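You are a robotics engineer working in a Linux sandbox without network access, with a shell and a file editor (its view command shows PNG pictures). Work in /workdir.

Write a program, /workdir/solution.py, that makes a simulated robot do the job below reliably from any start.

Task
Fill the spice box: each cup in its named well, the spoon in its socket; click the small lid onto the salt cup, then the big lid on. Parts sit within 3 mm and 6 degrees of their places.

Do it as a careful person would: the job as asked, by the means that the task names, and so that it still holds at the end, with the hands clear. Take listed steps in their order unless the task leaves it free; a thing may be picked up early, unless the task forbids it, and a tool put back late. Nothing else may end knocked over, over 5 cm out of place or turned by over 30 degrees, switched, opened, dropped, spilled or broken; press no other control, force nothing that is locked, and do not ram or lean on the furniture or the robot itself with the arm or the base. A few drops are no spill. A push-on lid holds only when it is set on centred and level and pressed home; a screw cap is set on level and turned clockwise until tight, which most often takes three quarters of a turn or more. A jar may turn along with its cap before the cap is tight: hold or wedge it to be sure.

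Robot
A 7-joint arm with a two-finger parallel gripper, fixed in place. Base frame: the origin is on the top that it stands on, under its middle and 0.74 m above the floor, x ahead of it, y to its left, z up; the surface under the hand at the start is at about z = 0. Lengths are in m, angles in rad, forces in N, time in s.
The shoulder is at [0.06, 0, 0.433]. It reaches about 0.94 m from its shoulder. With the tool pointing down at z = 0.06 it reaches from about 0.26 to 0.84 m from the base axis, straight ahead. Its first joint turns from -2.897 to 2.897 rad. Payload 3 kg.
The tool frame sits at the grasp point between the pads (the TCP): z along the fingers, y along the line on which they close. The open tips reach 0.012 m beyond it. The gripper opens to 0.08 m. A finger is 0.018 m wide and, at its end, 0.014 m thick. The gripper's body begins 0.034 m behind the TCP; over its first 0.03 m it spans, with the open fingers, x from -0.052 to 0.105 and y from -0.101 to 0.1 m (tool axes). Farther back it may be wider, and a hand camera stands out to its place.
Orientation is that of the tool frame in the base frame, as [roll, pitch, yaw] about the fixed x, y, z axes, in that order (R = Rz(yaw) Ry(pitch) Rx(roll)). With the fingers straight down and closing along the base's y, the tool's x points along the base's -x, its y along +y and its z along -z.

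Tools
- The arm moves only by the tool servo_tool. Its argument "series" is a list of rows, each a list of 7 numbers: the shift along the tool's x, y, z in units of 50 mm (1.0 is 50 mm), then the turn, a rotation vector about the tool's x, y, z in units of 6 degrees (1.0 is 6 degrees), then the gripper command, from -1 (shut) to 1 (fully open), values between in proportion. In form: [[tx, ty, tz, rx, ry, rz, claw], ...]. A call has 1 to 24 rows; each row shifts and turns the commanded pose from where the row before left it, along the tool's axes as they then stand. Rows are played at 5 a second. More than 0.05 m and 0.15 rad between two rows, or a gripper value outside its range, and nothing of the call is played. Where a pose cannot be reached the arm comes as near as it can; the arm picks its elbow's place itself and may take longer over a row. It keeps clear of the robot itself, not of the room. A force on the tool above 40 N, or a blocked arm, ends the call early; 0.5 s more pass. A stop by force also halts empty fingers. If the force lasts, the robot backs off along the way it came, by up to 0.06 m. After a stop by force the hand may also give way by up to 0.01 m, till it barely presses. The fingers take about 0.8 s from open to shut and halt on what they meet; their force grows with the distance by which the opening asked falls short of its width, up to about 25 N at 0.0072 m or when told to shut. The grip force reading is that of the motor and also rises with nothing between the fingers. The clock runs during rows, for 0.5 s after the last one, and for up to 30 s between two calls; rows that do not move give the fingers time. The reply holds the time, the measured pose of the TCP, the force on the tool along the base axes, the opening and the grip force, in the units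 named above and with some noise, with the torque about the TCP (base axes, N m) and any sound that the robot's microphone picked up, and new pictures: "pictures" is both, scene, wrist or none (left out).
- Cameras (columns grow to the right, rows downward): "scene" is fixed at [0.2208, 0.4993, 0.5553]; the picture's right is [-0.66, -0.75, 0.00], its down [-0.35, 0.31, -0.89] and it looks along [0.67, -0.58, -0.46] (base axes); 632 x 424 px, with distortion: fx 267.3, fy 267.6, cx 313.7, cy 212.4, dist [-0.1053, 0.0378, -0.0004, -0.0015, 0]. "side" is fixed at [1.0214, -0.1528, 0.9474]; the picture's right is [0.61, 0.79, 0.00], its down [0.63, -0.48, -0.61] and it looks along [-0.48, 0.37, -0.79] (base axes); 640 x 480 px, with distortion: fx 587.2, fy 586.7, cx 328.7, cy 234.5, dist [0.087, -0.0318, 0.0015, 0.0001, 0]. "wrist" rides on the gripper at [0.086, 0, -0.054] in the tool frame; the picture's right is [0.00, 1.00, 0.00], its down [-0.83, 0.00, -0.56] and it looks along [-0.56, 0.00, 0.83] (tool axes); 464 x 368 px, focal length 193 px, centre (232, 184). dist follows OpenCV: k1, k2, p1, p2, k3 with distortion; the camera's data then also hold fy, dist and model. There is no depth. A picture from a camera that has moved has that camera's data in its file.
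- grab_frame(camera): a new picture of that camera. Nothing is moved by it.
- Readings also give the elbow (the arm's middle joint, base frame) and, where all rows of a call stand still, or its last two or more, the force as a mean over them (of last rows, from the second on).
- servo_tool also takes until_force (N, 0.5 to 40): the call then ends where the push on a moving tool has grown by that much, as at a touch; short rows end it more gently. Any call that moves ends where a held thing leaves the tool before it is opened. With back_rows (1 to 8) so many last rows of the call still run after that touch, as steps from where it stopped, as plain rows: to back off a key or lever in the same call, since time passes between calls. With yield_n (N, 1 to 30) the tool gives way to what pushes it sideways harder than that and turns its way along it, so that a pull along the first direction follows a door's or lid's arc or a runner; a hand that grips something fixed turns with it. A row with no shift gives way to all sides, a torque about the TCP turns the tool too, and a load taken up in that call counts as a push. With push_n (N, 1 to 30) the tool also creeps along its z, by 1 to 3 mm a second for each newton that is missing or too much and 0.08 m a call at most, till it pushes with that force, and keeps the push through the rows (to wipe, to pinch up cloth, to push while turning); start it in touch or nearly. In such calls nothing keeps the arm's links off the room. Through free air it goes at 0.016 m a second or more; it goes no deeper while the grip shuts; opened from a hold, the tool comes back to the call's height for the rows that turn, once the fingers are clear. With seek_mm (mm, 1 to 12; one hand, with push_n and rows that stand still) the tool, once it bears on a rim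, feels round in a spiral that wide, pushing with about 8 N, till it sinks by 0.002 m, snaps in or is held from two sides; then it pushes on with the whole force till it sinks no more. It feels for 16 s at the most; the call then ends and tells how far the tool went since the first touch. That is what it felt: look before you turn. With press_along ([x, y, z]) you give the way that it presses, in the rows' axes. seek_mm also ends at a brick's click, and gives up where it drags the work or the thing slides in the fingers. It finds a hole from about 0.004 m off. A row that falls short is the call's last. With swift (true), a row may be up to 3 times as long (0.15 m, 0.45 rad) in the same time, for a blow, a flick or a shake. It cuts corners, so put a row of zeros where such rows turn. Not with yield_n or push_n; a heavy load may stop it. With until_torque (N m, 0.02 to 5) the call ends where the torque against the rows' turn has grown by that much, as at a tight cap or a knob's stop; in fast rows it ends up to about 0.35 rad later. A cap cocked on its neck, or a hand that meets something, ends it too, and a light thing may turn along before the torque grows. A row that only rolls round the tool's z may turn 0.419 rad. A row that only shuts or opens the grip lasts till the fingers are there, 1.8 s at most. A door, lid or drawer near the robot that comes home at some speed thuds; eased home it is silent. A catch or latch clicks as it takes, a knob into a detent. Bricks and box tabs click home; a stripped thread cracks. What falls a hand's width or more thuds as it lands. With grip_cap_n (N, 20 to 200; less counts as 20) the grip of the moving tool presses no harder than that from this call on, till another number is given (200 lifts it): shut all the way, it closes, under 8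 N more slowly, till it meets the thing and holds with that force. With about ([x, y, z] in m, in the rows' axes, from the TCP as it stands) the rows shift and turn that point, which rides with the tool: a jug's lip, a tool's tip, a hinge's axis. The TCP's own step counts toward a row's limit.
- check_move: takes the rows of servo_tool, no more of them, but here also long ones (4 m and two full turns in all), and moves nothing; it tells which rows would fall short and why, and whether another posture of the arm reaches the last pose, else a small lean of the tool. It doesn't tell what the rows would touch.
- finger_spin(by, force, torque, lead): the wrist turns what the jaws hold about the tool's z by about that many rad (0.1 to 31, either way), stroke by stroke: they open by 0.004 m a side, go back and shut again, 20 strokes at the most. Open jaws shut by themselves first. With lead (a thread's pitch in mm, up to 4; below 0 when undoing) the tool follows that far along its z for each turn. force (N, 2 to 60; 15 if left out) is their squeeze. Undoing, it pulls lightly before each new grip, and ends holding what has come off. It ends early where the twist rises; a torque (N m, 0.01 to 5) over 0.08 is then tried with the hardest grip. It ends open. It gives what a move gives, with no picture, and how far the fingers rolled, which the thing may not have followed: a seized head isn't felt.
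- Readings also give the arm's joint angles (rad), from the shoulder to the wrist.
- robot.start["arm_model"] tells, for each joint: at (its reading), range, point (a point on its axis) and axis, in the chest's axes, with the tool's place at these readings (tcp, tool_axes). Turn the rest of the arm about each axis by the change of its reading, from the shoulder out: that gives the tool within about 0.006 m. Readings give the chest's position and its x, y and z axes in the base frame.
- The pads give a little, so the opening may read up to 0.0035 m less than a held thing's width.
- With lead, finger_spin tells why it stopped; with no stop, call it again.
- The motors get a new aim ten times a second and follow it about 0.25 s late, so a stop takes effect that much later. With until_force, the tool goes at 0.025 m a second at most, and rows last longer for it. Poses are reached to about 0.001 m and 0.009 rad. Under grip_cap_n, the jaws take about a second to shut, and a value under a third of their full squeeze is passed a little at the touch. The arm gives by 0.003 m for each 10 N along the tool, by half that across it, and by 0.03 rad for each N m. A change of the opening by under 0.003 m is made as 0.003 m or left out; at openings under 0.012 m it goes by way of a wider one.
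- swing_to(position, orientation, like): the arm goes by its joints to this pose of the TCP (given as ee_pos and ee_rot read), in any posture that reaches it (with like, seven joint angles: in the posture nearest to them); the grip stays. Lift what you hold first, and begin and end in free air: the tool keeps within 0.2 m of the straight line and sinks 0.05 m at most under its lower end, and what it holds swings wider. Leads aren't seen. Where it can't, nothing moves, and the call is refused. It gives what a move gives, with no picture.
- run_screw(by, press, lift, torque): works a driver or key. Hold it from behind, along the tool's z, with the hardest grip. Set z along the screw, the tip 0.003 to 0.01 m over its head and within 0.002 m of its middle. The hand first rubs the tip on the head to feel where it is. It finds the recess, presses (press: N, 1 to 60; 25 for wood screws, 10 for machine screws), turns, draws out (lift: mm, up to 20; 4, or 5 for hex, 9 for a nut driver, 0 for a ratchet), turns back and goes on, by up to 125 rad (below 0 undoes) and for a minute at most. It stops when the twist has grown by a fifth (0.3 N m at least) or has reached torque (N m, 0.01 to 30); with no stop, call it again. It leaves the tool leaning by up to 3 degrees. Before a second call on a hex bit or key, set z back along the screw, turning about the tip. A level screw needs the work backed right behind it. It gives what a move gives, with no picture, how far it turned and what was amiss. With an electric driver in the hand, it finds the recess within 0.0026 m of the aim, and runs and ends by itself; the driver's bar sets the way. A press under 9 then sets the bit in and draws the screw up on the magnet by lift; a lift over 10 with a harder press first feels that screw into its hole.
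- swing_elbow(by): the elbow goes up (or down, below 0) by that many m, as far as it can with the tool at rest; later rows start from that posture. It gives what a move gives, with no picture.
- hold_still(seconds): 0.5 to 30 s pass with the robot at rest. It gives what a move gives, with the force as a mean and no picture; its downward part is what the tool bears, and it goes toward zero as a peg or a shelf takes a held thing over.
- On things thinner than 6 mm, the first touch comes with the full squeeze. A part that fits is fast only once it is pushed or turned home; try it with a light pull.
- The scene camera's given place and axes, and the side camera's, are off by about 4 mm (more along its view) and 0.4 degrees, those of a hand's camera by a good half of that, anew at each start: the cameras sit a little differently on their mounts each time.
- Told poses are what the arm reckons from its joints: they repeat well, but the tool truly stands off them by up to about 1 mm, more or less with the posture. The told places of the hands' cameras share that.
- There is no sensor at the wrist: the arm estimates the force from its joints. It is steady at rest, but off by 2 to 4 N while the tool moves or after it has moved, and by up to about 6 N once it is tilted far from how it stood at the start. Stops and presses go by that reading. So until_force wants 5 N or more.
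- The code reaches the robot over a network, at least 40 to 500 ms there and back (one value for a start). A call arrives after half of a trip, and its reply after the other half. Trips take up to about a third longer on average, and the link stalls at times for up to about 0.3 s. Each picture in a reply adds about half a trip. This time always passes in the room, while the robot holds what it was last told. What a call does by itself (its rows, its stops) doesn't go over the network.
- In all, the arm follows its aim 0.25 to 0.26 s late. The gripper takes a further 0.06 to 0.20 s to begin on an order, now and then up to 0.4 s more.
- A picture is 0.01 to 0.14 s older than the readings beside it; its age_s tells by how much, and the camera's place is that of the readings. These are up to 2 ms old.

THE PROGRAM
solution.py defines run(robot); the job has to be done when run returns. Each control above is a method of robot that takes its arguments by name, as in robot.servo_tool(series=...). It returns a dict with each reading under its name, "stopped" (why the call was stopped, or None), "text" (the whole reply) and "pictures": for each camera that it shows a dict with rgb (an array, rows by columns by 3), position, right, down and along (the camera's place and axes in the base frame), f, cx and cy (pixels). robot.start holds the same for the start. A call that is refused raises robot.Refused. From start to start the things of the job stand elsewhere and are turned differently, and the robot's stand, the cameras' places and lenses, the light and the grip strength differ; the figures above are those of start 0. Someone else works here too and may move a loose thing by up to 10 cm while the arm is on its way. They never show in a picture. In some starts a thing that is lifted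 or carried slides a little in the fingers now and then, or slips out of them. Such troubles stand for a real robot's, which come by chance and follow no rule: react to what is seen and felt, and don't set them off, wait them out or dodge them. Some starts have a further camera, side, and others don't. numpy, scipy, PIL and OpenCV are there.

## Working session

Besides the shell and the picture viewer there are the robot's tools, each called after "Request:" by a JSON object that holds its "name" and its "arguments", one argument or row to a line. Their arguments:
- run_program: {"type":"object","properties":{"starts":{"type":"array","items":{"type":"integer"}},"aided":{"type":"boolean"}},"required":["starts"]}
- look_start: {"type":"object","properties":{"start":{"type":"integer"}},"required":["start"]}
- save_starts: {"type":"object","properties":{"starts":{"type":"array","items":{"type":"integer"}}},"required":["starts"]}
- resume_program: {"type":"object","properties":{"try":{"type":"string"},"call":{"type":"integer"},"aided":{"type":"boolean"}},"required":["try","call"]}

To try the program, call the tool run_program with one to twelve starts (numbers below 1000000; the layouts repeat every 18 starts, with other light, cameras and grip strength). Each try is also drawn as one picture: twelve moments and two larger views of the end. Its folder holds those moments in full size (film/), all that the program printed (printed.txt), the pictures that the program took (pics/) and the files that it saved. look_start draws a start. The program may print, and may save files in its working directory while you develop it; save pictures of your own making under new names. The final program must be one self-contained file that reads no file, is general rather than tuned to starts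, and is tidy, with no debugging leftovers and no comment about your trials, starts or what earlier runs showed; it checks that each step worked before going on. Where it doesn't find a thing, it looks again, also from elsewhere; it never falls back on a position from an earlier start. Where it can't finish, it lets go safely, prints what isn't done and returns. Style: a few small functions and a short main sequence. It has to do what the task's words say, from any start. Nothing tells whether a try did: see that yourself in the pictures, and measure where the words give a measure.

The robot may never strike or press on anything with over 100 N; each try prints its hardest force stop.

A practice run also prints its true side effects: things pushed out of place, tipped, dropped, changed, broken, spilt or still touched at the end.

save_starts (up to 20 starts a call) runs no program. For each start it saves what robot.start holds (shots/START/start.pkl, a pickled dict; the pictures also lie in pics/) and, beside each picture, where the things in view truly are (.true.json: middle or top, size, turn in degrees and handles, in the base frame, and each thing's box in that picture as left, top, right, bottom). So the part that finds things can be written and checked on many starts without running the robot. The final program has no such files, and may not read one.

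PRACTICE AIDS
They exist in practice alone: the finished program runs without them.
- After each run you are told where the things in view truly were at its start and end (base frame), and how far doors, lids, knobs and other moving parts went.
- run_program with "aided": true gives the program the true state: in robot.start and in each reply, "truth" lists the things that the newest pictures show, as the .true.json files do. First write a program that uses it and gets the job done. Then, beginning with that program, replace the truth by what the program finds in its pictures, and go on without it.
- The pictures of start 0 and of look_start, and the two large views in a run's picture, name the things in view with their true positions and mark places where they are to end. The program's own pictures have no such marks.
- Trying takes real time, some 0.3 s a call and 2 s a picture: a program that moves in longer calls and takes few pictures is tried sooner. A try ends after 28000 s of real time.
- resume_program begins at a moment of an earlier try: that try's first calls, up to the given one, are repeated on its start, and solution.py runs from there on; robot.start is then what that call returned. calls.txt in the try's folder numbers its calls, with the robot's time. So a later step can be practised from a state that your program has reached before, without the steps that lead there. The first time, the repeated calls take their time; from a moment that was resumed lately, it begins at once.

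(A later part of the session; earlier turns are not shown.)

```bash
cd /workdir; cmp solution.py dev/sol.py && echo same; wc -l solution.py; ls runs | tail -12; ls runs/052_start5015 | head -30
```

```text
same
1128 solution.py
050_start448
050_start449
051_start448
052_start5013
052_start5014
052_start5015
052_start5016
052_start5017
052_start5018
052_start5019
052_start5020
052_start5021
calls.txt
film
film.png
pics
printed.txt
solution.py
```

```bash
cd /workdir; sed -n 1,420p solution.py
```

```text
"""Fill the spice box: the cups, the spoon, the small lid, then the big lid.

The fixed cameras tell roughly where things are.  The hand camera is calibrated on the
box and then measures each part and its place just before they are handled.

A pose is (x, y, z, heading, tilt).  The hand camera looks along the heading, the fingers
close across it, and a positive tilt swings the fingertips towards it.
"""

from collections import namedtuple
from contextlib import suppress
from itertools import product

import cv2
import numpy as np
from scipy.ndimage import gaussian_filter1d, maximum_filter
from scipy.optimize import least_squares, linear_sum_assignment
from scipy.signal import fftconvolve
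from scipy.spatial.transform import Rotation

DEG = np.pi / 180
UP = np.array([0.0, 0.0, 1.0, 0.0, 0.0])
UPRIGHT = UP[:3]
HEADINGS = np.arange(0, 360, 5) * DEG

# The robot.
SHOULDER = np.array([0.06, 0.0, 0.433])
STAND_MIDDLE, STAND_HALF, STAND_TOP = np.array([-0.0235, 0.0475]), np.array([0.1735, 0.1725]), 0.10
CAMERA, SIGHT = np.array([0.086, 0.0, -0.054]), np.array([-0.33, 0.0, 0.944])
ROWS_ABOVE_FINGERS = 235
CARRY_Z, EASY_REACH = 0.125, 0.835

# Each thing is known by one ring, with its radius and its height z at the start.  A part is
# gripped at grip_z, reads as width between the fingers and sits higher by rise in its place.
Kind = namedtuple("Kind", "radius z top grip_z width opening release rise tilts knob", defaults=[None] * 7)
CUP = Kind(0.0262, 0.0475, 0.050, 0.045, 0.0535, 0.064, 0.059, 0.002, range(-70, 41, 5))
SPOON = Kind(0.012, 0.028, 0.061, 0.050, 0.0044, 0.030, 0.010, 0.002, range(-20, 11, 5))
SMALL_LID = Kind(0.0295, 0.014, 0.026, 0.028, 0.0146, 0.030, 0.030, 0.038, range(-15, 11, 5), (0.0069, 0.0, 0.012))
BIG_LID = Kind(0.106, 0.020, 0.030, 0.043, 0.031, 0.060, 0.050, 0.044, range(-45, 21, 5), (0.0151, 0.0065, 0.028))
BOX = Kind(0.1025, 0.0535, 0.054)
CUP_LENGTH, BAND = 0.041, (0.012, 0.0275)  # from the rim to the foot, and to the edges of the coloured band
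WELL_ORBIT, WELL_ANGLES = 0.0667, np.arange(0, 360, 60) * DEG
LABEL_RADIUS, LABEL_Z = 0.0245, 0.0057
SOCKET_ORBIT, SOCKET_Z = 0.0857, 0.032
TRAY_FLOOR, TRAY_RIM = 0.004, 0.016

# Colours of the spices and their labels: log red/green, log green/blue, log brightness.
SPICES = {
    "salt": (0.03, 0.07, 4.95),
    "turmeric": (0.35, 0.98, 4.35),
    "mustard": (0.09, 0.06, 3.70),
    "lentils": (0.55, 0.52, 4.40),
    "fennel": (-0.07, 0.48, 4.40),
    "chilli": (0.81, 0.13, 4.10),
    "cumin": (0.23, 0.31, 4.05),
}
OUTER_SPICES = [name for name in SPICES if name != "salt"]
DULL_SPICES = ("salt", "mustard", "cumin")  # their colour does not tell a lying cup's rim from its foot
COLOUR_SPREAD = np.array([0.08, 0.12, 0.35])
USUAL_BRIGHTNESS, USUAL_WHITE = 4.63, np.array([0.043, 0.013, -0.056])
KNOB_COLOUR = (0.03, 0.05, 3.6)
KINDS = {**dict.fromkeys(SPICES, CUP), "spoon": SPOON, "small lid": SMALL_LID, "big lid": BIG_LID, "box": BOX}


class Stuck(Exception):
    """The job cannot go on."""


class Lost(Exception):
    """The part has got away, somewhere near the point given."""


# ---------------------------------------------------------------- geometry


def at(point, z):
    return np.array([point[0], point[1], z])


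def polar(radius, angle):
    x, y = radius * np.cos(angle), radius * np.sin(angle)
    return np.stack([x, y, np.zeros_like(x)], -1)


def level(distance, angle):
    """A level shift of a pose."""
    return np.append(polar(distance, angle), [0.0, 0.0])


def circle(centre, radius, count=72):
    return centre + polar(radius, np.arange(count) * 2 * np.pi / count)


def apart(a, b):
    return np.linalg.norm(a[..., :2] - b[..., :2], axis=-1)


def unit(vectors):
    return vectors / np.linalg.norm(vectors, axis=-1, keepdims=True)


def bearing(point):
    return np.arctan2(point[..., 1], point[..., 0] - SHOULDER[0])


def unwind(heading, point):
    """The same heading, counted within the last joint's range at that point."""
    lowest = bearing(point) - 135 * DEG
    return lowest + (heading - lowest) % (2 * np.pi)


def rotation(pose):
    return Rotation.from_euler("yz", np.stack([np.pi - pose[..., 4], pose[..., 3]], -1))


def reach_margin(poses):
    """How far the wrist's centre stays inside the arm's reach at each pose."""
    along = rotation(poses).apply([0, 0, 1])
    flange = poses[:, :3] - 0.207 * along
    out = polar(1.0, bearing(flange))
    out -= along * (out * along).sum(1, keepdims=True)
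    wrist = flange - 0.088 * out / np.linalg.norm(out, axis=1, keepdims=True) - SHOULDER
    span = np.linalg.norm(wrist, axis=1)
    return np.min([span - 0.21, 0.715 - span, np.hypot(*wrist[:, :2].T) - 0.145], 0)


def from_stand(points):
    """The level vector from the robot's stand to each point."""
    offset = points[..., :2] - STAND_MIDDLE
    return offset - np.clip(offset, -STAND_HALF, STAND_HALF)


def off_stand(point, berth):
    """The nearest point or pose that is that far from the stand."""
    away, moved = from_stand(point), np.array(point)
    moved[:2] += away * max(berth / np.linalg.norm(away) - 1, 0)
    return moved


def within_reach(pose, berth=0.0):
    """The nearest pose on the same bearing that the arm reaches with ease, that far from the stand."""
    poses = np.tile(pose, (140, 1))
    poses[:, :3] = at(SHOULDER, pose[2]) + polar(np.linspace(0.2, 0.895, 140), bearing(pose))
    poses = np.vstack([pose, poses])
    lack = np.maximum(0.02 - reach_margin(poses), berth - np.linalg.norm(from_stand(poses), axis=1))
    return poses[np.argmin(apart(poses, pose) + 10 * np.maximum(lack, 0))]


def hand_points(opening):
    """Points on the fingers, the palm and the camera, in the tool's axes."""
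    blocks = [
        ((-0.009, 0.009, 3), (opening / 2, opening / 2 + 0.014, 2), (-0.006, 0.012, 2)),
        ((-0.010, 0.010, 2), (opening / 2, opening / 2 + 0.026, 2), (-0.025, -0.025, 1)),
        ((-0.033, 0.033, 4), (0.008, 0.102, 6), (-0.070, -0.034, 2)),
        ((-0.052, -0.052, 1), (0.0, 0.030, 3), (-0.070, -0.034, 2)),
        ((0.068, 0.105, 3), (0.0, 0.020, 2), (-0.036, -0.036, 1)),
    ]
    half = np.array([point for block in blocks for point in product(*(np.linspace(*side) for side in block))])
    return np.vstack([half, half * [1, -1, 1]])


def clearance(poses, opening, obstacles):
    """The hand's least distance, at each pose, from the robot and from upright tubes."""
    points = poses[:, None, :3] + hand_points(opening) @ rotation(poses).as_matrix().transpose(0, 2, 1)
    room = np.maximum(np.linalg.norm(from_stand(points), axis=-1), points[..., 2] - STAND_TOP) - 0.005
    for centre, inner, outer, top in [(SHOULDER, -1, 0.10, 1.0), *obstacles]:
        off = apart(points, centre)
        room = np.minimum(room, np.max([off - outer, inner - off, points[..., 2] - top], 0))
    return room.min(1)


def rate_poses(point, headings, tilts, opening, obstacles, lift, liked=0.3):
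    """The costs and poses of all these headings and tilts at point; a cost is infinite where the hand cannot go.

    The liked heading is counted from the point's bearing.
    """
    poses = np.array([[*point, heading, tilt] for heading, tilt in product(unwind(headings, point), tilts)])
    room = clearance(poses, opening, obstacles)
    reach = np.minimum(reach_margin(poses), reach_margin(poses + lift * UP))
    twist = poses[:, 3] - bearing(point)
    tightness = 400 * np.maximum(0.008 - room, 0) + 200 * np.maximum(0.025 - reach, 0)
    costs = tightness + 0.3 * abs(twist - liked) + 3 * abs(poses[:, 4])
    costs[(room < 0.0005) | (reach < 0) | (abs(twist - 45 * DEG) > 148 * DEG)] = np.inf
    return costs, poses


def best_pose(*question):
    costs, poses = rate_poses(*question)
    return costs.min(), poses[costs.argmin()]


# ---------------------------------------------------------------- pictures


def edge_field(colours):
    """At each pixel, how surely an edge runs there (size) and twice its normal's angle (phase)."""
    colours = cv2.GaussianBlur(colours, (5, 5), 0.8)
    slope = np.nan_to_num(np.gradient(colours, axis=1) + 1j * np.gradient(colours, axis=0))
    return (slope**2).sum(-1) / ((abs(slope) ** 2).sum(-1) + 0.003)


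def look_up(image, pixels, outside):
    grid = pixels.reshape(len(pixels), -1, 2).astype(np.float32)
    return cv2.remap(image, grid, None, cv2.INTER_LINEAR, borderValue=(outside,) * 3).reshape(*pixels.shape[:-1], -1)


def hues(colours):
    """Log colours in the terms of SPICES."""
    return colours @ [[1, 0, 1 / 3], [-1, 1, 1 / 3], [0, -1, 1 / 3]]


class View:
    """A picture with its camera; mount is the camera's shift and turn from its told place, tint its colour cast."""

    def __init__(self, picture, mount=(0.0,) * 6, rows=None, tint=0.0):
        self.picture, self.mount = picture, np.array(mount)
        self.place = np.array(picture["position"])
        self.axes = np.column_stack([picture[key] for key in ("right", "down", "along")])
        self.image = np.log(picture["rgb"][:rows].astype(np.float32) + 6)
        self.image += USUAL_BRIGHTNESS - np.median(self.image.mean(-1)) - tint

    def project(self, points):
        axes = self.axes @ Rotation.from_rotvec(self.mount[3:]).as_matrix()
        local = np.tensordot(axes, points - (self.place + self.axes @ self.mount[:3]), (0, -1))
        x, y = np.clip(local[:2] / np.maximum(local[2], 1e-3), -3, 3)
        if "dist" in self.picture:
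            k1, k2, p1, p2, k3 = self.picture["dist"]
            r2 = x**2 + y**2
            gain = 1 + r2 * (k1 + r2 * (k2 + r2 * k3)) + 2 * (p2 * x + p1 * y)
            x, y = gain * x + p2 * r2, gain * y + p1 * r2
        focal = self.picture["f"]
        return np.stack([focal * x + self.picture["cx"], self.picture.get("fy", focal) * y + self.picture["cy"]], -1)

    def colours(self, points):
        """The log colours seen at these points, NaN where the picture does not show them."""
        return look_up(self.image, self.project(points), np.nan)

    def patch(self, centre, radii):
        """The hues on level circles about centre."""
        samples = hues(self.colours(np.vstack([circle(centre, r, 20) for r in radii])))
        samples = samples[~np.isnan(samples[:, 0])]
        return samples if len(samples) > 10 * len(radii) else np.full((1, 3), np.nan)

    def plan(self, centre, half, step):
        """A level grid about centre and the log colours seen on it."""
        ticks = np.arange(-int(half / step), int(half / step) + 1) * step
        grid = centre + np.stack([*np.meshgrid(ticks, ticks), np.zeros((len(ticks),) * 2)], -1)
        return grid, self.colours(grid)

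    def rings(self, centre, radius, reach):
        """Level rings of this radius within reach of centre, as (score, middle), the best first."""
        step = max(radius / 30, reach / 220)
        grid, colours = self.plan(centre, reach + radius, step)
        span = np.arange(-int(radius / step) - 3, int(radius / step) + 4)
        spokes = span + 1j * span[:, None]
        band = np.exp(-0.5 * (abs(spokes) - radius / step) ** 2)
        band /= band.sum()
        score = fftconvolve(edge_field(colours), band * np.exp(-2j * np.angle(spokes)), "same").real
        score /= np.maximum(fftconvolve(~np.isnan(colours[..., 0]), band, "same"), 0.7)
        peaks = (score == maximum_filter(score, 9)) & (score > 0.35) & (apart(grid, centre) < reach)
        return sorted(zip(score[peaks], grid[peaks]), key=lambda peak: -peak[0])

    def follows_edges(self, arcs, blur):
        """For each arc of points, how well it runs along the picture's edges."""
        field = edge_field(self.image)
        field = cv2.GaussianBlur(np.dstack([field.real, field.imag]), (0, 0), blur)
        pixels = self.project(arcs)
        du, dv = np.moveaxis(np.gradient(pixels, axis=-2), -1, 0)
        cosine, sine = np.moveaxis(look_up(field, pixels, 0.0), -1, 0)
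        return ((cosine * (dv**2 - du**2) - sine * 2 * du * dv) / (du**2 + dv**2 + 1e-9)).mean(-1)

    def trace(self, points, bright, reach):
        """Across a loop of points, the strongest bright line or else step from dark to light.

        Returns the loop's outward normals, the pixels found and how far each can be trusted.
        """
        loop = self.project(points)
        normals = (np.roll(loop, -1, 0) - np.roll(loop, 1, 0))[:, ::-1] * [-1, 1]
        normals /= np.linalg.norm(normals, axis=1, keepdims=True) + 1e-9
        steps = np.arange(-reach - 4, reach + 4.1, 0.25)
        profile = look_up(self.image, loop[:, None] + steps[:, None] * normals[:, None], np.nan)
        if bright:
            response = -25 * gaussian_filter1d(profile.mean(-1), 5, order=2, truncate=3.2)
        else:
            blue = np.exp(profile[..., 2])
            response = 4 * gaussian_filter1d(blue / blue.mean(1, keepdims=True), 4, order=1)
        response, steps = np.nan_to_num(response[:, 16:-16]), steps[16:-16]
        shift = steps[response.argmax(1)]
        weights = np.clip(response.max(1) / 0.08, 0, 1) * (abs(shift) < reach)
        return normals, loop + shift[:, None] * normals, weights


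def fit(outline, guess, spread, reaches=(5, 3, 2)):
    """Fit outline(values), a list of (view, loop of points, bright), to the pictures.

    Returns the values and the share of the outline in view that the pictures bear out.
    """
    guess, spread = np.array(guess, float), np.array(spread)
    change = np.zeros(len(guess))
    for reach in reaches:
        traces = [view.trace(points, bright, reach) for view, points, bright in outline(guess + change * spread)]
        normals, found, weights = (np.concatenate(part) for part in zip(*traces))

        def misses(change):
            loops = np.vstack([view.project(points) for view, points, _ in outline(guess + change * spread)])
            return ((loops - found) * normals).sum(1)

        def residuals(change):
            miss = misses(change) / (0.25 * reach)
            return np.append(weights * miss / (1 + miss**2) ** 0.4, change)

        change = least_squares(residuals, change).x
    values = guess + change * spread
    in_view = np.concatenate([~np.isnan(view.colours(points)[:, 0]) for view, points, _ in outline(values)])
    return values, np.mean(weights * (abs(misses(change)) < 1)) / max(in_view.mean(), 0.25)


def part_outline(view, kind, centre, axis):
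    """A cup's bright rim, or the silhouette of a lid's dark knob."""
    side = unit(np.cross([0, 1, 0], axis))
    frame = np.array([side, np.cross(unit(axis), side), unit(axis)])
    if kind is CUP:
        return view, centre + circle(0.0, kind.radius) @ frame, True
    radius, foot, top = kind.knob
    points = circle(0.0, radius, 48) @ frame
    return view, centre + points + np.outer(np.where(points @ (centre - view.place) > 0, top, foot), frame[2]), False


def fit_part(view, kind, guess, spread):
    return fit(lambda centre: [part_outline(view, kind, centre, UPRIGHT)], guess, spread)


def fit_stray(views, kind, centre, axis):
    """The middle and axis of a part that leans a little at most, more exactly."""
    spread = np.repeat([0.005, 0.15 if kind is CUP else 0.001], 3)
    values, _ = fit(lambda v: [part_outline(view, kind, v[:3], v[3:]) for view in views], [*centre, *axis], spread)
    return values[:3], unit(values[3:])


def spice_misfit(view, centre):
    """How unlike each spice the colour about centre is; shade may make it much darker."""
    misfit = (np.median(view.patch(centre, (0.005, 0.011, 0.016)), 0) - list(SPICES.values())) / COLOUR_SPREAD
    misfit[:, 2] = np.maximum(misfit[:, 2], -misfit[:, 2] / 3)
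    return dict(zip(SPICES, np.fmin(np.linalg.norm(misfit, axis=1), 5.0)))


def has_knob(view, centre, face, height):
    """Whether a dark knob stands on the middle of a face with these radii."""
    knob = view.patch(centre + [0, 0, height], (0.002, 0.004))
    return np.median(view.patch(centre, face)[:, 2]) - np.median(knob[:, 2]) > 0.55


def has_brass(view, centre):
    return np.percentile(view.patch(at(centre, 0.048), (0.001, 0.003))[:, 1], 70) > 0.55


def is_pale(view, centre):
    """Whether a cup's spice is pale beside its rim and the ground round it, in the shade as well."""
    zones = (0.005, 0.011, 0.016), (0.0257, 0.0267), (0.034, 0.04)
    spice, rim, ground = (view.patch(centre, radii)[:, 2] for radii in zones)
    return np.median(spice) > np.nanmean([np.percentile(rim, 75), np.median(ground), USUAL_BRIGHTNESS]) - 0.55


def shows_spices(view, centre):
    """Whether two or more of the strong colours show on the circle of wells about centre."""
    loops = product((LABEL_Z, 0.04), (-0.012, 0.0, 0.012))
    points = np.vstack([circle(at(centre, z), WELL_ORBIT + out, 60) for z, out in loops])
    strong = [SPICES[name] for name in ("turmeric", "lentils", "fennel", "chilli")]
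    misfits = (hues(view.colours(points))[:, None] - strong) / COLOUR_SPREAD
    return np.sum((np.hypot(misfits[..., 0], misfits[..., 1]) < 2).sum(0) > 1) > 1


def looks_like(view, name, centre, score):
    """Whether the ring at centre belongs to the named thing."""
    kind = KINDS[name]
    if kind is CUP:
        misfit = spice_misfit(view, centre)
        misfit["mustard" if is_pale(view, centre) else "salt"] = np.inf
        plain = not has_knob(view, centre, (0.014, 0.019), 0.0)
        return score > 0.5 and plain and misfit[name] == min(misfit.values()) < 4
    face = kind.radius * np.array([0.55, 0.7, 0.85])
    samples = view.patch(centre, face)
    red, yellow, _ = np.median(samples, 0)
    if kind is SPOON:
        return 0.1 < red < 0.6 and -0.05 < yellow < 0.5 and has_brass(view, centre)
    grey = abs(red - 0.06) < 0.22 and abs(yellow - 0.1) < 0.25
    if kind is BOX:
        return grey and np.percentile(samples[:, 0] + samples[:, 1], 20) > -0.17 and shows_spices(view, centre)
    smooth = abs(np.diff(samples[:, 2], prepend=samples[0, 2])).mean() < 0.22
    return score > 0.5 and grey and smooth and has_knob(view, centre, face, 0.2 * kind.radius)


def stray_scores(view, name, guesses, blur):
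    """How well the view bears out each guess at a part: the middle of its ring, then its axis."""
    kind, centres, axes = KINDS[name], guesses[:, None, :3], guesses[:, None, 3:]
    sight = unit(view.place - centres)
    facing, side = (sight * axes).sum(-1), unit(np.cross(axes, sight))
    frame = np.concatenate([np.cross(side, axes), side, axes], 1)

    def misfit(marks, colour):
        misfits = (hues(view.colours(centres + marks @ frame)) - colour) / COLOUR_SPREAD * [1, 1, 0.5]
        return np.sort(np.fmin(np.linalg.norm(misfits, axis=-1), 6))[:, :2].mean(1, keepdims=True)

    arc = polar(1.0, np.linspace(-1.25, 1.25, 6))
    if kind is CUP:
        ring = kind.radius * arc
        arcs = [ring, -ring, ring - CUP_LENGTH * UPRIGHT, -ring - CUP_LENGTH * UPRIGHT]
        arcs += [ring - depth * UPRIGHT for depth in BAND]
        arcs += [np.linspace([0.003, y, -0.004], [0.003, y, -0.037], 6) for y in (-0.027, 0.027)]
        flank = np.clip(2.5 * np.sqrt(1 - facing**2) - 0.5, 0, 1)
        up, down = np.maximum(flank, facing > 0), np.maximum(flank, facing < 0)
        weights = np.hstack([up, facing > 0, down, facing < 0, flank, flank, flank, flank])
        band = misfit(ring[1:5] - np.mean(BAND) * UPRIGHT, SPICES[name])
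        spice = np.where(facing > 0, misfit(-0.4 * ring[1:5] - 0.006 * UPRIGHT, SPICES[name]), 4)
        colour = band + (spice - band) * facing**2
    else:
        arcs = [kind.radius * arc, -kind.radius * arc, kind.knob[2] * UPRIGHT - kind.knob[0] * arc]
        weights = np.ones((1, 3))
        colour = misfit(np.outer([0.5, 0.9], kind.knob[2] * UPRIGHT), KNOB_COLOUR)
    edges = view.follows_edges(centres[:, None] + np.array(arcs) @ frame[:, None], blur)
```

View /workdir/runs/052_start5015/film.png

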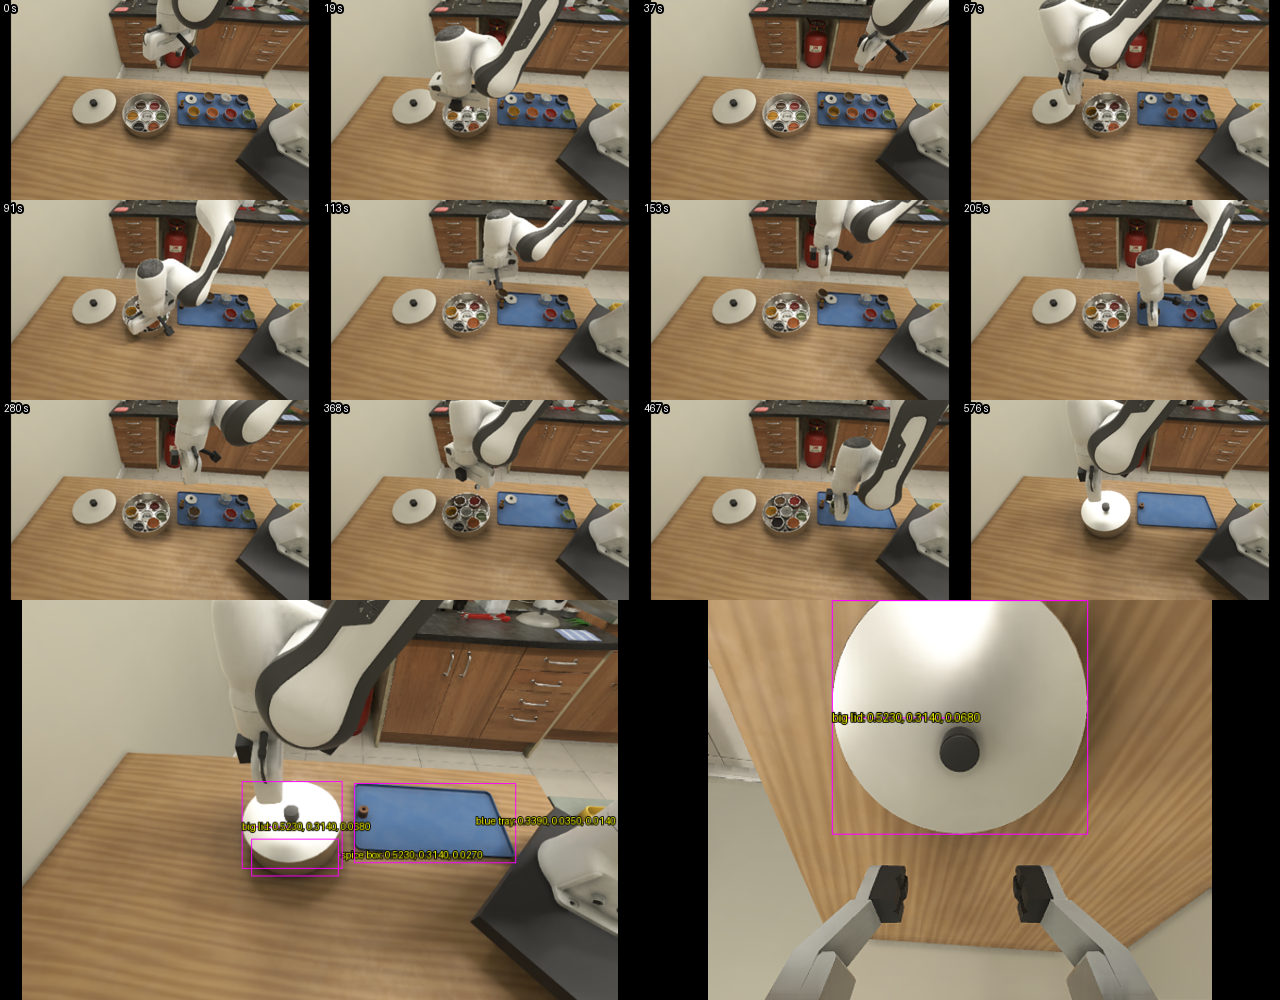

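```bash
cd /workdir; sed -n 420,800p solution.py
```

```text
    edges = view.follows_edges(centres[:, None] + np.array(arcs) @ frame[:, None], blur)
    return (edges * weights).sum(1) / (weights.sum(1) + 0.5) * (1 - colour[:, 0] / 10)


def locate_stray(views, name, near, reach, taken, box):
    """The score, middle and axis of a fallen part within reach of near, away from the taken points."""
    random, kind = np.random.default_rng(0), KINDS[name]
    half, most_lean, box_floor = (CUP_LENGTH / 2, np.pi, LABEL_Z) if kind is CUP else (kind.z / 2 - 0.002, 0.7, 0.038)

    def underside(axes):
        return kind.radius * np.hypot(axes[:, 0], axes[:, 1]) + half * abs(axes[:, 2])

    def rate(guesses, blur):
        middles, axes = guesses[:, :3], unit(guesses[:, 3:])
        floor = np.where(apart(middles, box) < BOX.radius - 0.8 * kind.radius, box_floor, -0.002)
        free = (np.linalg.norm(middles[:, None] - taken, axis=-1) > 0.04).all(1)
        free &= (middles[:, 2] > floor + underside(axes)) & (axes[:, 2] >= np.cos(most_lean))
        rings, blur = np.hstack([middles + half * axes, axes]), blur * np.sqrt(kind.radius / CUP.radius)
        return free * np.mean([stray_scores(view, name, rings, blur) for view in views], 0)

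    best, count = [], 30000
    for share in np.arange(14) / 14:
        leans = (share + random.random(count) / 14) ** 1.2 * most_lean
        axes = polar(np.sin(leans), random.uniform(0, 2 * np.pi, count)) + np.outer(np.cos(leans), UPRIGHT)
        spots = near[:2] + random.uniform(-reach, reach, (count, 2))
        guesses = np.column_stack([spots, underside(axes) + 0.06 * random.random(count) ** 3, axes])
        best.append(guesses[np.argsort(rate(guesses, 1.2 + 13 * reach))[-30:]])
    best, spread = np.vstack(best), np.repeat([0.006, 0.007 / kind.radius], 3)
    for size in 0.8 ** np.arange(10):
        guesses = best[:, None] + size * random.uniform(-1, 1, (len(best), 50, 6)) * spread
        guesses[:, 0] = best
        scores = rate(guesses.reshape(-1, 6), 0.6 + size).reshape(-1, 50)
        best = guesses[np.arange(len(best)), scores.argmax(1)]
    scores, middles, axes = scores.max(1), best[:, :3], unit(best[:, 3:])
    # Any level ring looks a little like the part.
    fair = scores * (1 - np.where(axes[:, 2] > 0, 0.35, 0.15) * axes[:, 2] ** 2)
    lead = fair.argmax()
    winner = np.argmax(scores * (apart(middles, middles[lead]) < 0.01) * (abs(axes @ axes[lead]) > 0.85))
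    return fair.max(), middles[winner] + half * axes[winner], axes[winner]


def mistaken_ends(views, ring, axis):
    """Whether a cup's foot has been taken for its rim: a foot is smooth, an open end shows wall and spice."""
    votes = 0.0
    for view, (end, sign) in product(views, ((ring, 1), (ring - CUP_LENGTH * axis, -1))):
        sight = unit(view.place - end)
        facing = sign * sight @ axis
        if facing > 0.12:
            chord = end + np.outer(np.linspace(-0.8, 0.8, 15) * CUP.radius, unit(np.cross(axis, sight)))
            roughness = abs(np.diff(view.colours(chord), axis=0)).sum()
            votes += sign * facing * np.nan_to_num(np.log((roughness + 0.01) / 1.5))
    return votes < 0


def spoon_bowl(view, holder):
    """The middle and direction of the brass bowl over the holder, seen from above."""
    grid, colours = view.plan(at(holder, 0.048), 0.016, 0.0004)
    brass = grid[colours[..., 1] - colours[..., 2] > 0.55][:, :2]
    if len(brass) < 100:
        raise Stuck("the spoon's bowl is not to be seen")
    x, y = np.linalg.eigh(np.cov(brass.T))[1][:, 1]
    return at(brass.mean(0), SPOON.z), np.arctan2(y, x)


# ---------------------------------------------------------------- the arm


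class Arm:
    """Turns poses into servo rows and keeps track of the commanded pose."""

    def __init__(self, robot):
        self.robot, self.reply = robot, robot.start
        self.mount, self.tint = np.zeros(6), np.zeros(3)
        self.claw = 1.0
        self.load = None  # the kind of part in the fingers
        self.clicked = False
        self.take_measured()

    def measured(self):
        return np.array(self.reply["ee_pos"]), Rotation.from_euler("xyz", self.reply["ee_rot"])

    def take_measured(self):
        point, self.turn = self.measured()
        _, across, along = self.turn.as_matrix().T
        heading = unwind(np.arctan2(-across[0], across[1]), point)
        self.pose = np.array([*point, heading, np.arctan2(along @ polar(1.0, heading), -along[2])])

    def rows_to(self, pose, step):
        shift, spin = pose[:3] - self.pose[:3], (self.turn.inv() * rotation(pose)).as_rotvec()
        count = int(max(np.linalg.norm(shift) / step, np.linalg.norm(spin) / 0.14)) + 1
        turns = self.turn * Rotation.from_rotvec(np.outer(np.arange(count), spin / count))
        self.pose, self.turn = pose, rotation(pose)
        return [[*row, *spin / count / (6 * DEG), self.claw] for row in turns.inv().apply(shift) / count / 0.05]

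    def move(self, *poses, step=0.035, **options):
        """Go through the poses in straight lines; True unless the move was stopped."""
        start = self.pose[:3]
        rows = np.vstack([self.rows_to(pose, step) for pose in poses]).tolist()
        for first in range(0, len(rows), 24):
            self.reply = self.robot.servo_tool(series=rows[first : first + 24], **options)
            self.clicked |= "snap" in str(self.reply.get("heard"))
            if self.load and not self.holds(self.load):
                self.load = None
                self.take_measured()
                self.rise()
                self.grip(0.06)
                raise Lost(self.pose[:3])
            if self.reply["stopped"]:
                break
        else:
            return True
        if "row's line" in self.reply["stopped"]:
            line = self.pose[:3] - start
            gone = line * (line @ (self.measured()[0] - start)) / (line @ line)
            self.pose = np.array([*start + gone, *self.pose[3:]])
        else:
            self.take_measured()
        return False

    def arrive(self, goal):
        """Rise, swing round the base at a free height and radius, and go to goal; True if the tool gets there."""
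        berth = self.load.radius + 0.015 if self.load else 0.0
        start, end = (within_reach(pose + max(CARRY_Z - pose[2], 0) * UP) for pose in (self.pose, goal))
        ends = np.array([[apart(pose, SHOULDER), bearing(pose), *pose[2:]] for pose in (start, end)])
        count = int(max(np.linalg.norm(end[:3] - start[:3]) / 0.03, np.linalg.norm(end[3:] - start[3:]) / 0.12)) + 2
        stations = np.linspace(*ends, count)
        arc = [np.array([*at(SHOULDER, z) + polar(r, angle), *rest]) for r, angle, z, *rest in stations]
        for way in (arc, [], []):
            self.move(*(within_reach(pose, berth) for pose in way), goal)
            if "force" in str(self.reply["stopped"]):
                raise Stuck("something is in the arm's way")
            point, turn = self.measured()
            if np.linalg.norm(point - goal[:3]) < 0.003 and (turn.inv() * rotation(goal)).magnitude() < 0.02:
                return True
            self.take_measured()
        return False

    def straighten(self):
        """Swing the elbow and the wrist of the empty arm back into line, high over the table."""
        ahead = bearing(self.pose)
        pose = np.array([*at(SHOULDER, 0.25) + polar(0.45, ahead), ahead, 0.0])
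        self.arrive(pose)
        with suppress(self.robot.Refused):
            like = [ahead, 0.2, 0.0, 2.3, 0.0, 0.6, 0.0]
            angles = rotation(pose).as_euler("xyz").tolist()
            self.reply = self.robot.swing_to(position=pose[:3].tolist(), orientation=angles, like=like)
            self.take_measured()

    def twisted(self):
        _, _, elbow, _, wrist, _, _ = self.reply["joint angles"]
        return abs(elbow) > 1.2 or abs(wrist) > 1.6

    def travel(self, goal):
        """Go to goal through free air, if need be from a straightened posture."""
        if self.arrive(goal):
            return
        if not self.load:
            self.straighten()
        if self.load or not self.arrive(goal):
            raise Stuck("the arm does not get to its pose")

    def probe(self, goal, force, step=0.005):
        """Feel the way to goal; True if something was touched first."""
        return not self.move(goal, step=step, until_force=force)

    def rise(self):
        self.move(self.pose + max(0.09 - self.pose[2], 0.03) * UP, step=0.02)

    def grip(self, opening):
        self.load, self.claw = None, opening / 0.04 - 1
        self.move(self.pose)

    def holds(self, kind):
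        return abs(self.reply["finger_gap"] - kind.width) < 0.0025 and self.reply["grip_force"] > 8

    def look_at(self, point, heading, tilt, distance):
        """A hand picture of point from that far."""
        pose = np.array([*point, heading, tilt])
        pose[:3] -= rotation(pose).apply(CAMERA + distance * SIGHT)
        pose = within_reach(pose + max(CARRY_Z - pose[2], 0) * UP)
        pose[3] = np.clip(unwind(heading, point), bearing(pose) - 105 * DEG, bearing(pose) + 195 * DEG)
        self.travel(pose)
        return self.look()

    def look(self):
        self.move(self.pose, pictures="wrist")
        return View(self.reply["pictures"]["wrist"], self.mount, ROWS_ABOVE_FINGERS, self.tint)

    def fixed_views(self):
        names = [name for name in self.robot.start["pictures"] if name != "wrist"]
        return [View(self.robot.grab_frame(camera=name)["pictures"][name]) for name in names]


# ---------------------------------------------------------------- the job


class Job:
    def __init__(self, robot):
        self.arm = Arm(robot)
        self.bench = self.arm.pose[:3]  # a point over the work
        self.where = {}  # the middle of each thing's ring, as last seen
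        self.site = []  # where the things stood at first; farther out the room is not known to be free
        self.box_yaw = self.spoon_yaw = 0.0
        self.angles = dict(zip(OUTER_SPICES, WELL_ANGLES))  # about the box's middle; put in order by read_labels
        self.placed = []
        self.lost = {}  # for each part that has got away, about where
        self.vacant = []  # spots that parts were taken from, each with the part's kind
        self.rest = None  # the pose at which the held part can be put back
        self.misses = dict.fromkeys(KINDS, 0)  # for each part, the tries in a row that have failed to grip it

    # ------------------------------------------------------------ finding

    def off_site(self, point):
        return min((apart(point, place) for place in self.site), default=0.0)

    def spot(self, view, name, near, reach, ruled_out=()):
        """Note the thing's place if the view shows it within reach of near."""
        kind = KINDS[name]
        for score, centre in view.rings(at(near, self.where.get(name, [0, 0, kind.z])[2]), kind.radius, reach):
            in_box = kind is not BOX and apart(centre, self.where.get("box", SHOULDER)) < BOX.radius
            untried = all(apart(centre, place) > kind.radius for place in ruled_out)
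            possible = 0.12 < apart(centre, SHOULDER) < 0.95 and self.off_site(centre) < 0.25 and not in_box
            if possible and untried and looks_like(view, name, centre, score):
                self.where[name] = centre
                return True
        return False

    def search(self, name, near, ruled_out=()):
        """Look for a thing from high up, from several places and with every camera."""
        for swing, turn in ((0, 0), (0, 170), (0.45, 80), (-0.45, 10), (-0.2, -80)):
            point = at(SHOULDER, 0.03) + polar(apart(near, SHOULDER), bearing(near) + swing)
            if self.off_site(point) > 0.1:
                point = at(near, 0.03)
            view = self.arm.look_at(point, bearing(point) + turn * DEG, 0.0, 0.24 if name == "spoon" else 0.3)
            if self.spot(view, name, point, 0.3, ruled_out):
                return
            fixed = [] if name == "spoon" else self.arm.fixed_views()
            if any(self.spot(view, name, self.bench, 0.65, ruled_out) for view in fixed):
                return
        raise Stuck(f"the {name} is nowhere to be seen")

    def find(self, name, heading, tilt):
        """A close view of the thing, following it if it has been moved."""
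        distance = {SPOON: 0.15, BOX: 0.22, BIG_LID: 0.24}.get(KINDS[name], 0.17)
        first, empty = self.where[name], []
        for _ in range(6):
            last = self.where[name]
            view = self.arm.look_at(last, heading, tilt, distance)
            if not (self.spot(view, name, last, 0.02) or self.spot(view, name, last, 0.13)):
                self.where[name] = first
                self.search(name, first, empty[:-1])
                empty.append(last)
                if apart(self.where[name], last) < 0.03:
                    heading, tilt = unwind(heading + 80 * DEG, last), 0.0
            elif apart(self.where[name], last) < 0.012:
                return view
        raise Stuck(f"the {name} cannot be made out")

    def locate(self, name, near):
        """The middle of the ring and the axis of a part that has got away near this point."""
        kind, finds = KINDS[name], []
        tubes = self.obstacles(name) if kind is CUP else []
        others = [at(centre, top - 0.022) for centre, _, radius, top in tubes if 0.02 < radius < 0.04]
        taken = np.array([SHOULDER, *others])
        for centre in (near, *circle(near, 0.16, 6)):
            for reach, distance in ((0.1, 0.26), (0.018, 0.16 + kind.radius), (0.018, 0.16 + kind.radius)):
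                headings = bearing(centre) + np.array([-85, 0, 95, 180]) * DEG
                views = [self.arm.look_at(at(centre, 0.04), heading, 0.0, distance) for heading in headings]
                score, ring, axis = locate_stray(views, name, centre, reach, taken, self.where["box"])
                aim, centre = centre, ring - 0.02 * axis
                if apart(aim, centre) < reach < 0.1:
                    break
            if kind is CUP and (name in DULL_SPICES or axis[2] > 0.8) and mistaken_ends(views, ring, axis):
                ring, axis = ring - CUP_LENGTH * axis, -axis
            finds.append((score, *(fit_stray(views, kind, ring, axis) if axis[2] > 0.97 else (ring, axis))))
            if score > 0.31 + 0.01 * self.misses[name]:
                break
        score, ring, axis = max(finds, key=lambda find: find[0])
        if score < 0.24:
            raise Stuck(f"the {name} has fallen out of sight")
        return ring, axis

    def place_of(self, name, box=None):
        """The middle of the part's ring when it sits in its place."""
        x, y, yaw = (*self.where["box"][:2], self.box_yaw) if box is None else box
        kind = KINDS[name]
        orbit = 0.0 if name not in self.angles else SOCKET_ORBIT if kind is SPOON else WELL_ORBIT
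        return np.array([x, y, kind.z + kind.rise]) + polar(orbit, yaw + self.angles.get(name, 0.0))

    def box_outline(self, view, box, label_radius=LABEL_RADIUS):
        """The box's rim, the rims of the cups in it and the coloured labels that still show."""
        loops = [(view, circle(at(box, BOX.z), BOX.radius, 120), True)]
        for name in SPICES:
            centre = self.place_of(name, box)
            if name in self.placed:
                loops.append((view, circle(centre, CUP.radius, 12), True))
            elif name != "salt":
                loops.append((view, circle(at(centre, LABEL_Z), label_radius, 30), False))
        return loops

    def find_turn(self, view):
        """Take the box's turn from the edges of its labels and cups; their colours choose among the six that fit."""
        turns, wells, edges = np.arange(360) * DEG, {}, 0.0
        for name in OUTER_SPICES:
            wells[name], radius = self.place_of(name, (*self.where["box"][:2], turns)), CUP.radius
            if name not in self.placed:
                wells[name][:, 2], radius = LABEL_Z, LABEL_RADIUS
            edges += view.follows_edges(wells[name][:, None] + circle(0.0, radius, 30), 3.0)

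        def misfit(index):
            return sum(spice_misfit(view, centres[index])[name] for name, centres in wells.items())

        self.box_yaw = turns[min(range(edges.argmax() % 60, 360, 60), key=misfit)]

    def read_labels(self, views):
        """Match the spices to the colours round the labels' lettering; a colour cast does not change the match."""
        wells = at(self.where["box"], LABEL_Z) + polar(WELL_ORBIT, self.box_yaw + WELL_ANGLES)
        seen = [np.nanmedian(np.vstack([view.patch(well, (0.016, 0.019)) for view in views]), 0) for well in wells]
        misfits = [(((np.array(seen) - SPICES[name]) / COLOUR_SPREAD) ** 2).sum(1) for name in OUTER_SPICES]
        self.angles = dict(zip(OUTER_SPICES, WELL_ANGLES[linear_sum_assignment(misfits)[1]]))

    def find_socket(self, views):
        """The socket is the dark spot between two of the wells."""

        def brightness(angle):
            point = at(self.where["box"], SOCKET_Z - 0.002) + polar(SOCKET_ORBIT, self.box_yaw + angle)
            return np.nanmean([np.median(view.patch(point, (0.002, 0.004))[:, 2]) for view in views])

        self.angles["spoon"] = min(WELL_ANGLES + 30 * DEG, key=brightness)

    def balance_white(self, views):
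        """Take the hand camera's colour cast from the salt's white label."""
        label = circle(at(self.where["box"], LABEL_Z), 0.018)
        white = np.nanmedian([view.colours(label) for view in views], (0, 1))
        self.arm.tint = white - white.mean() - USUAL_WHITE

    def calibrate(self, views, least):
        """Fit the hand camera's mount and the box's pose to views from all sides; True if they agree that well."""

        def outline(values, rims=True):
            for view in views:
                view.mount = values[4:]
            loops = [loop for view in views for loop in self.box_outline(view, values[:3], values[3])]
            return [loop for loop in loops if rims or not loop[2]]

        values = [*self.where["box"][:2], self.box_yaw, LABEL_RADIUS, *self.arm.mount]
        spread = [0.01, 0.01, 0.1, 0.0003, 0.004, 0.004, 0.008, 0.005, 0.005, 0.005]
        values, _ = fit(lambda values: outline(values, rims=False), values, spread, (14, 8, 4))
        values, support = fit(outline, values, spread, (4, 3, 2))
        if support > least:
            self.where["box"], self.box_yaw, self.arm.mount = at(values, BOX.z), values[2], values[4:]
        return support > least

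    def study_box(self, least):
        """Go round the box to read its labels and to calibrate; False if it did not stay put meanwhile."""
        ahead = bearing(self.where["box"])
        views = [self.find("box", ahead - 85 * DEG, 0.0)]
        self.find_turn(views[0])
        for turn, distance in ((-85, 0.14), (0, 0.22), (95, 0.22), (95, 0.14), (180, 0.22)):
            views.append(self.arm.look_at(self.where["box"], ahead + turn * DEG, 0.0, distance))
        agreed = self.calibrate(views, least)
        if agreed:
            self.read_labels(views)
            self.find_socket(views)
            self.balance_white(views)
        return agreed

    def refit_box(self, view):
        """Update the box's pose if the view shows it about where it was; True if so."""
        guess = [*self.where["box"][:2], self.box_yaw]
        values, support = fit(lambda box: self.box_outline(view, box), guess, [0.003, 0.003, 0.03])
        if support > 0.5:
            self.where["box"], self.box_yaw = at(values, BOX.z), values[2]
        return support > 0.5

    def measure_box(self, heading, tilt):
        """Update the box's pose from a full view, following it if it has been moved or turned."""
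        view = self.find("box", heading, tilt)
        self.find_turn(view)
        self.refit_box(view)
```

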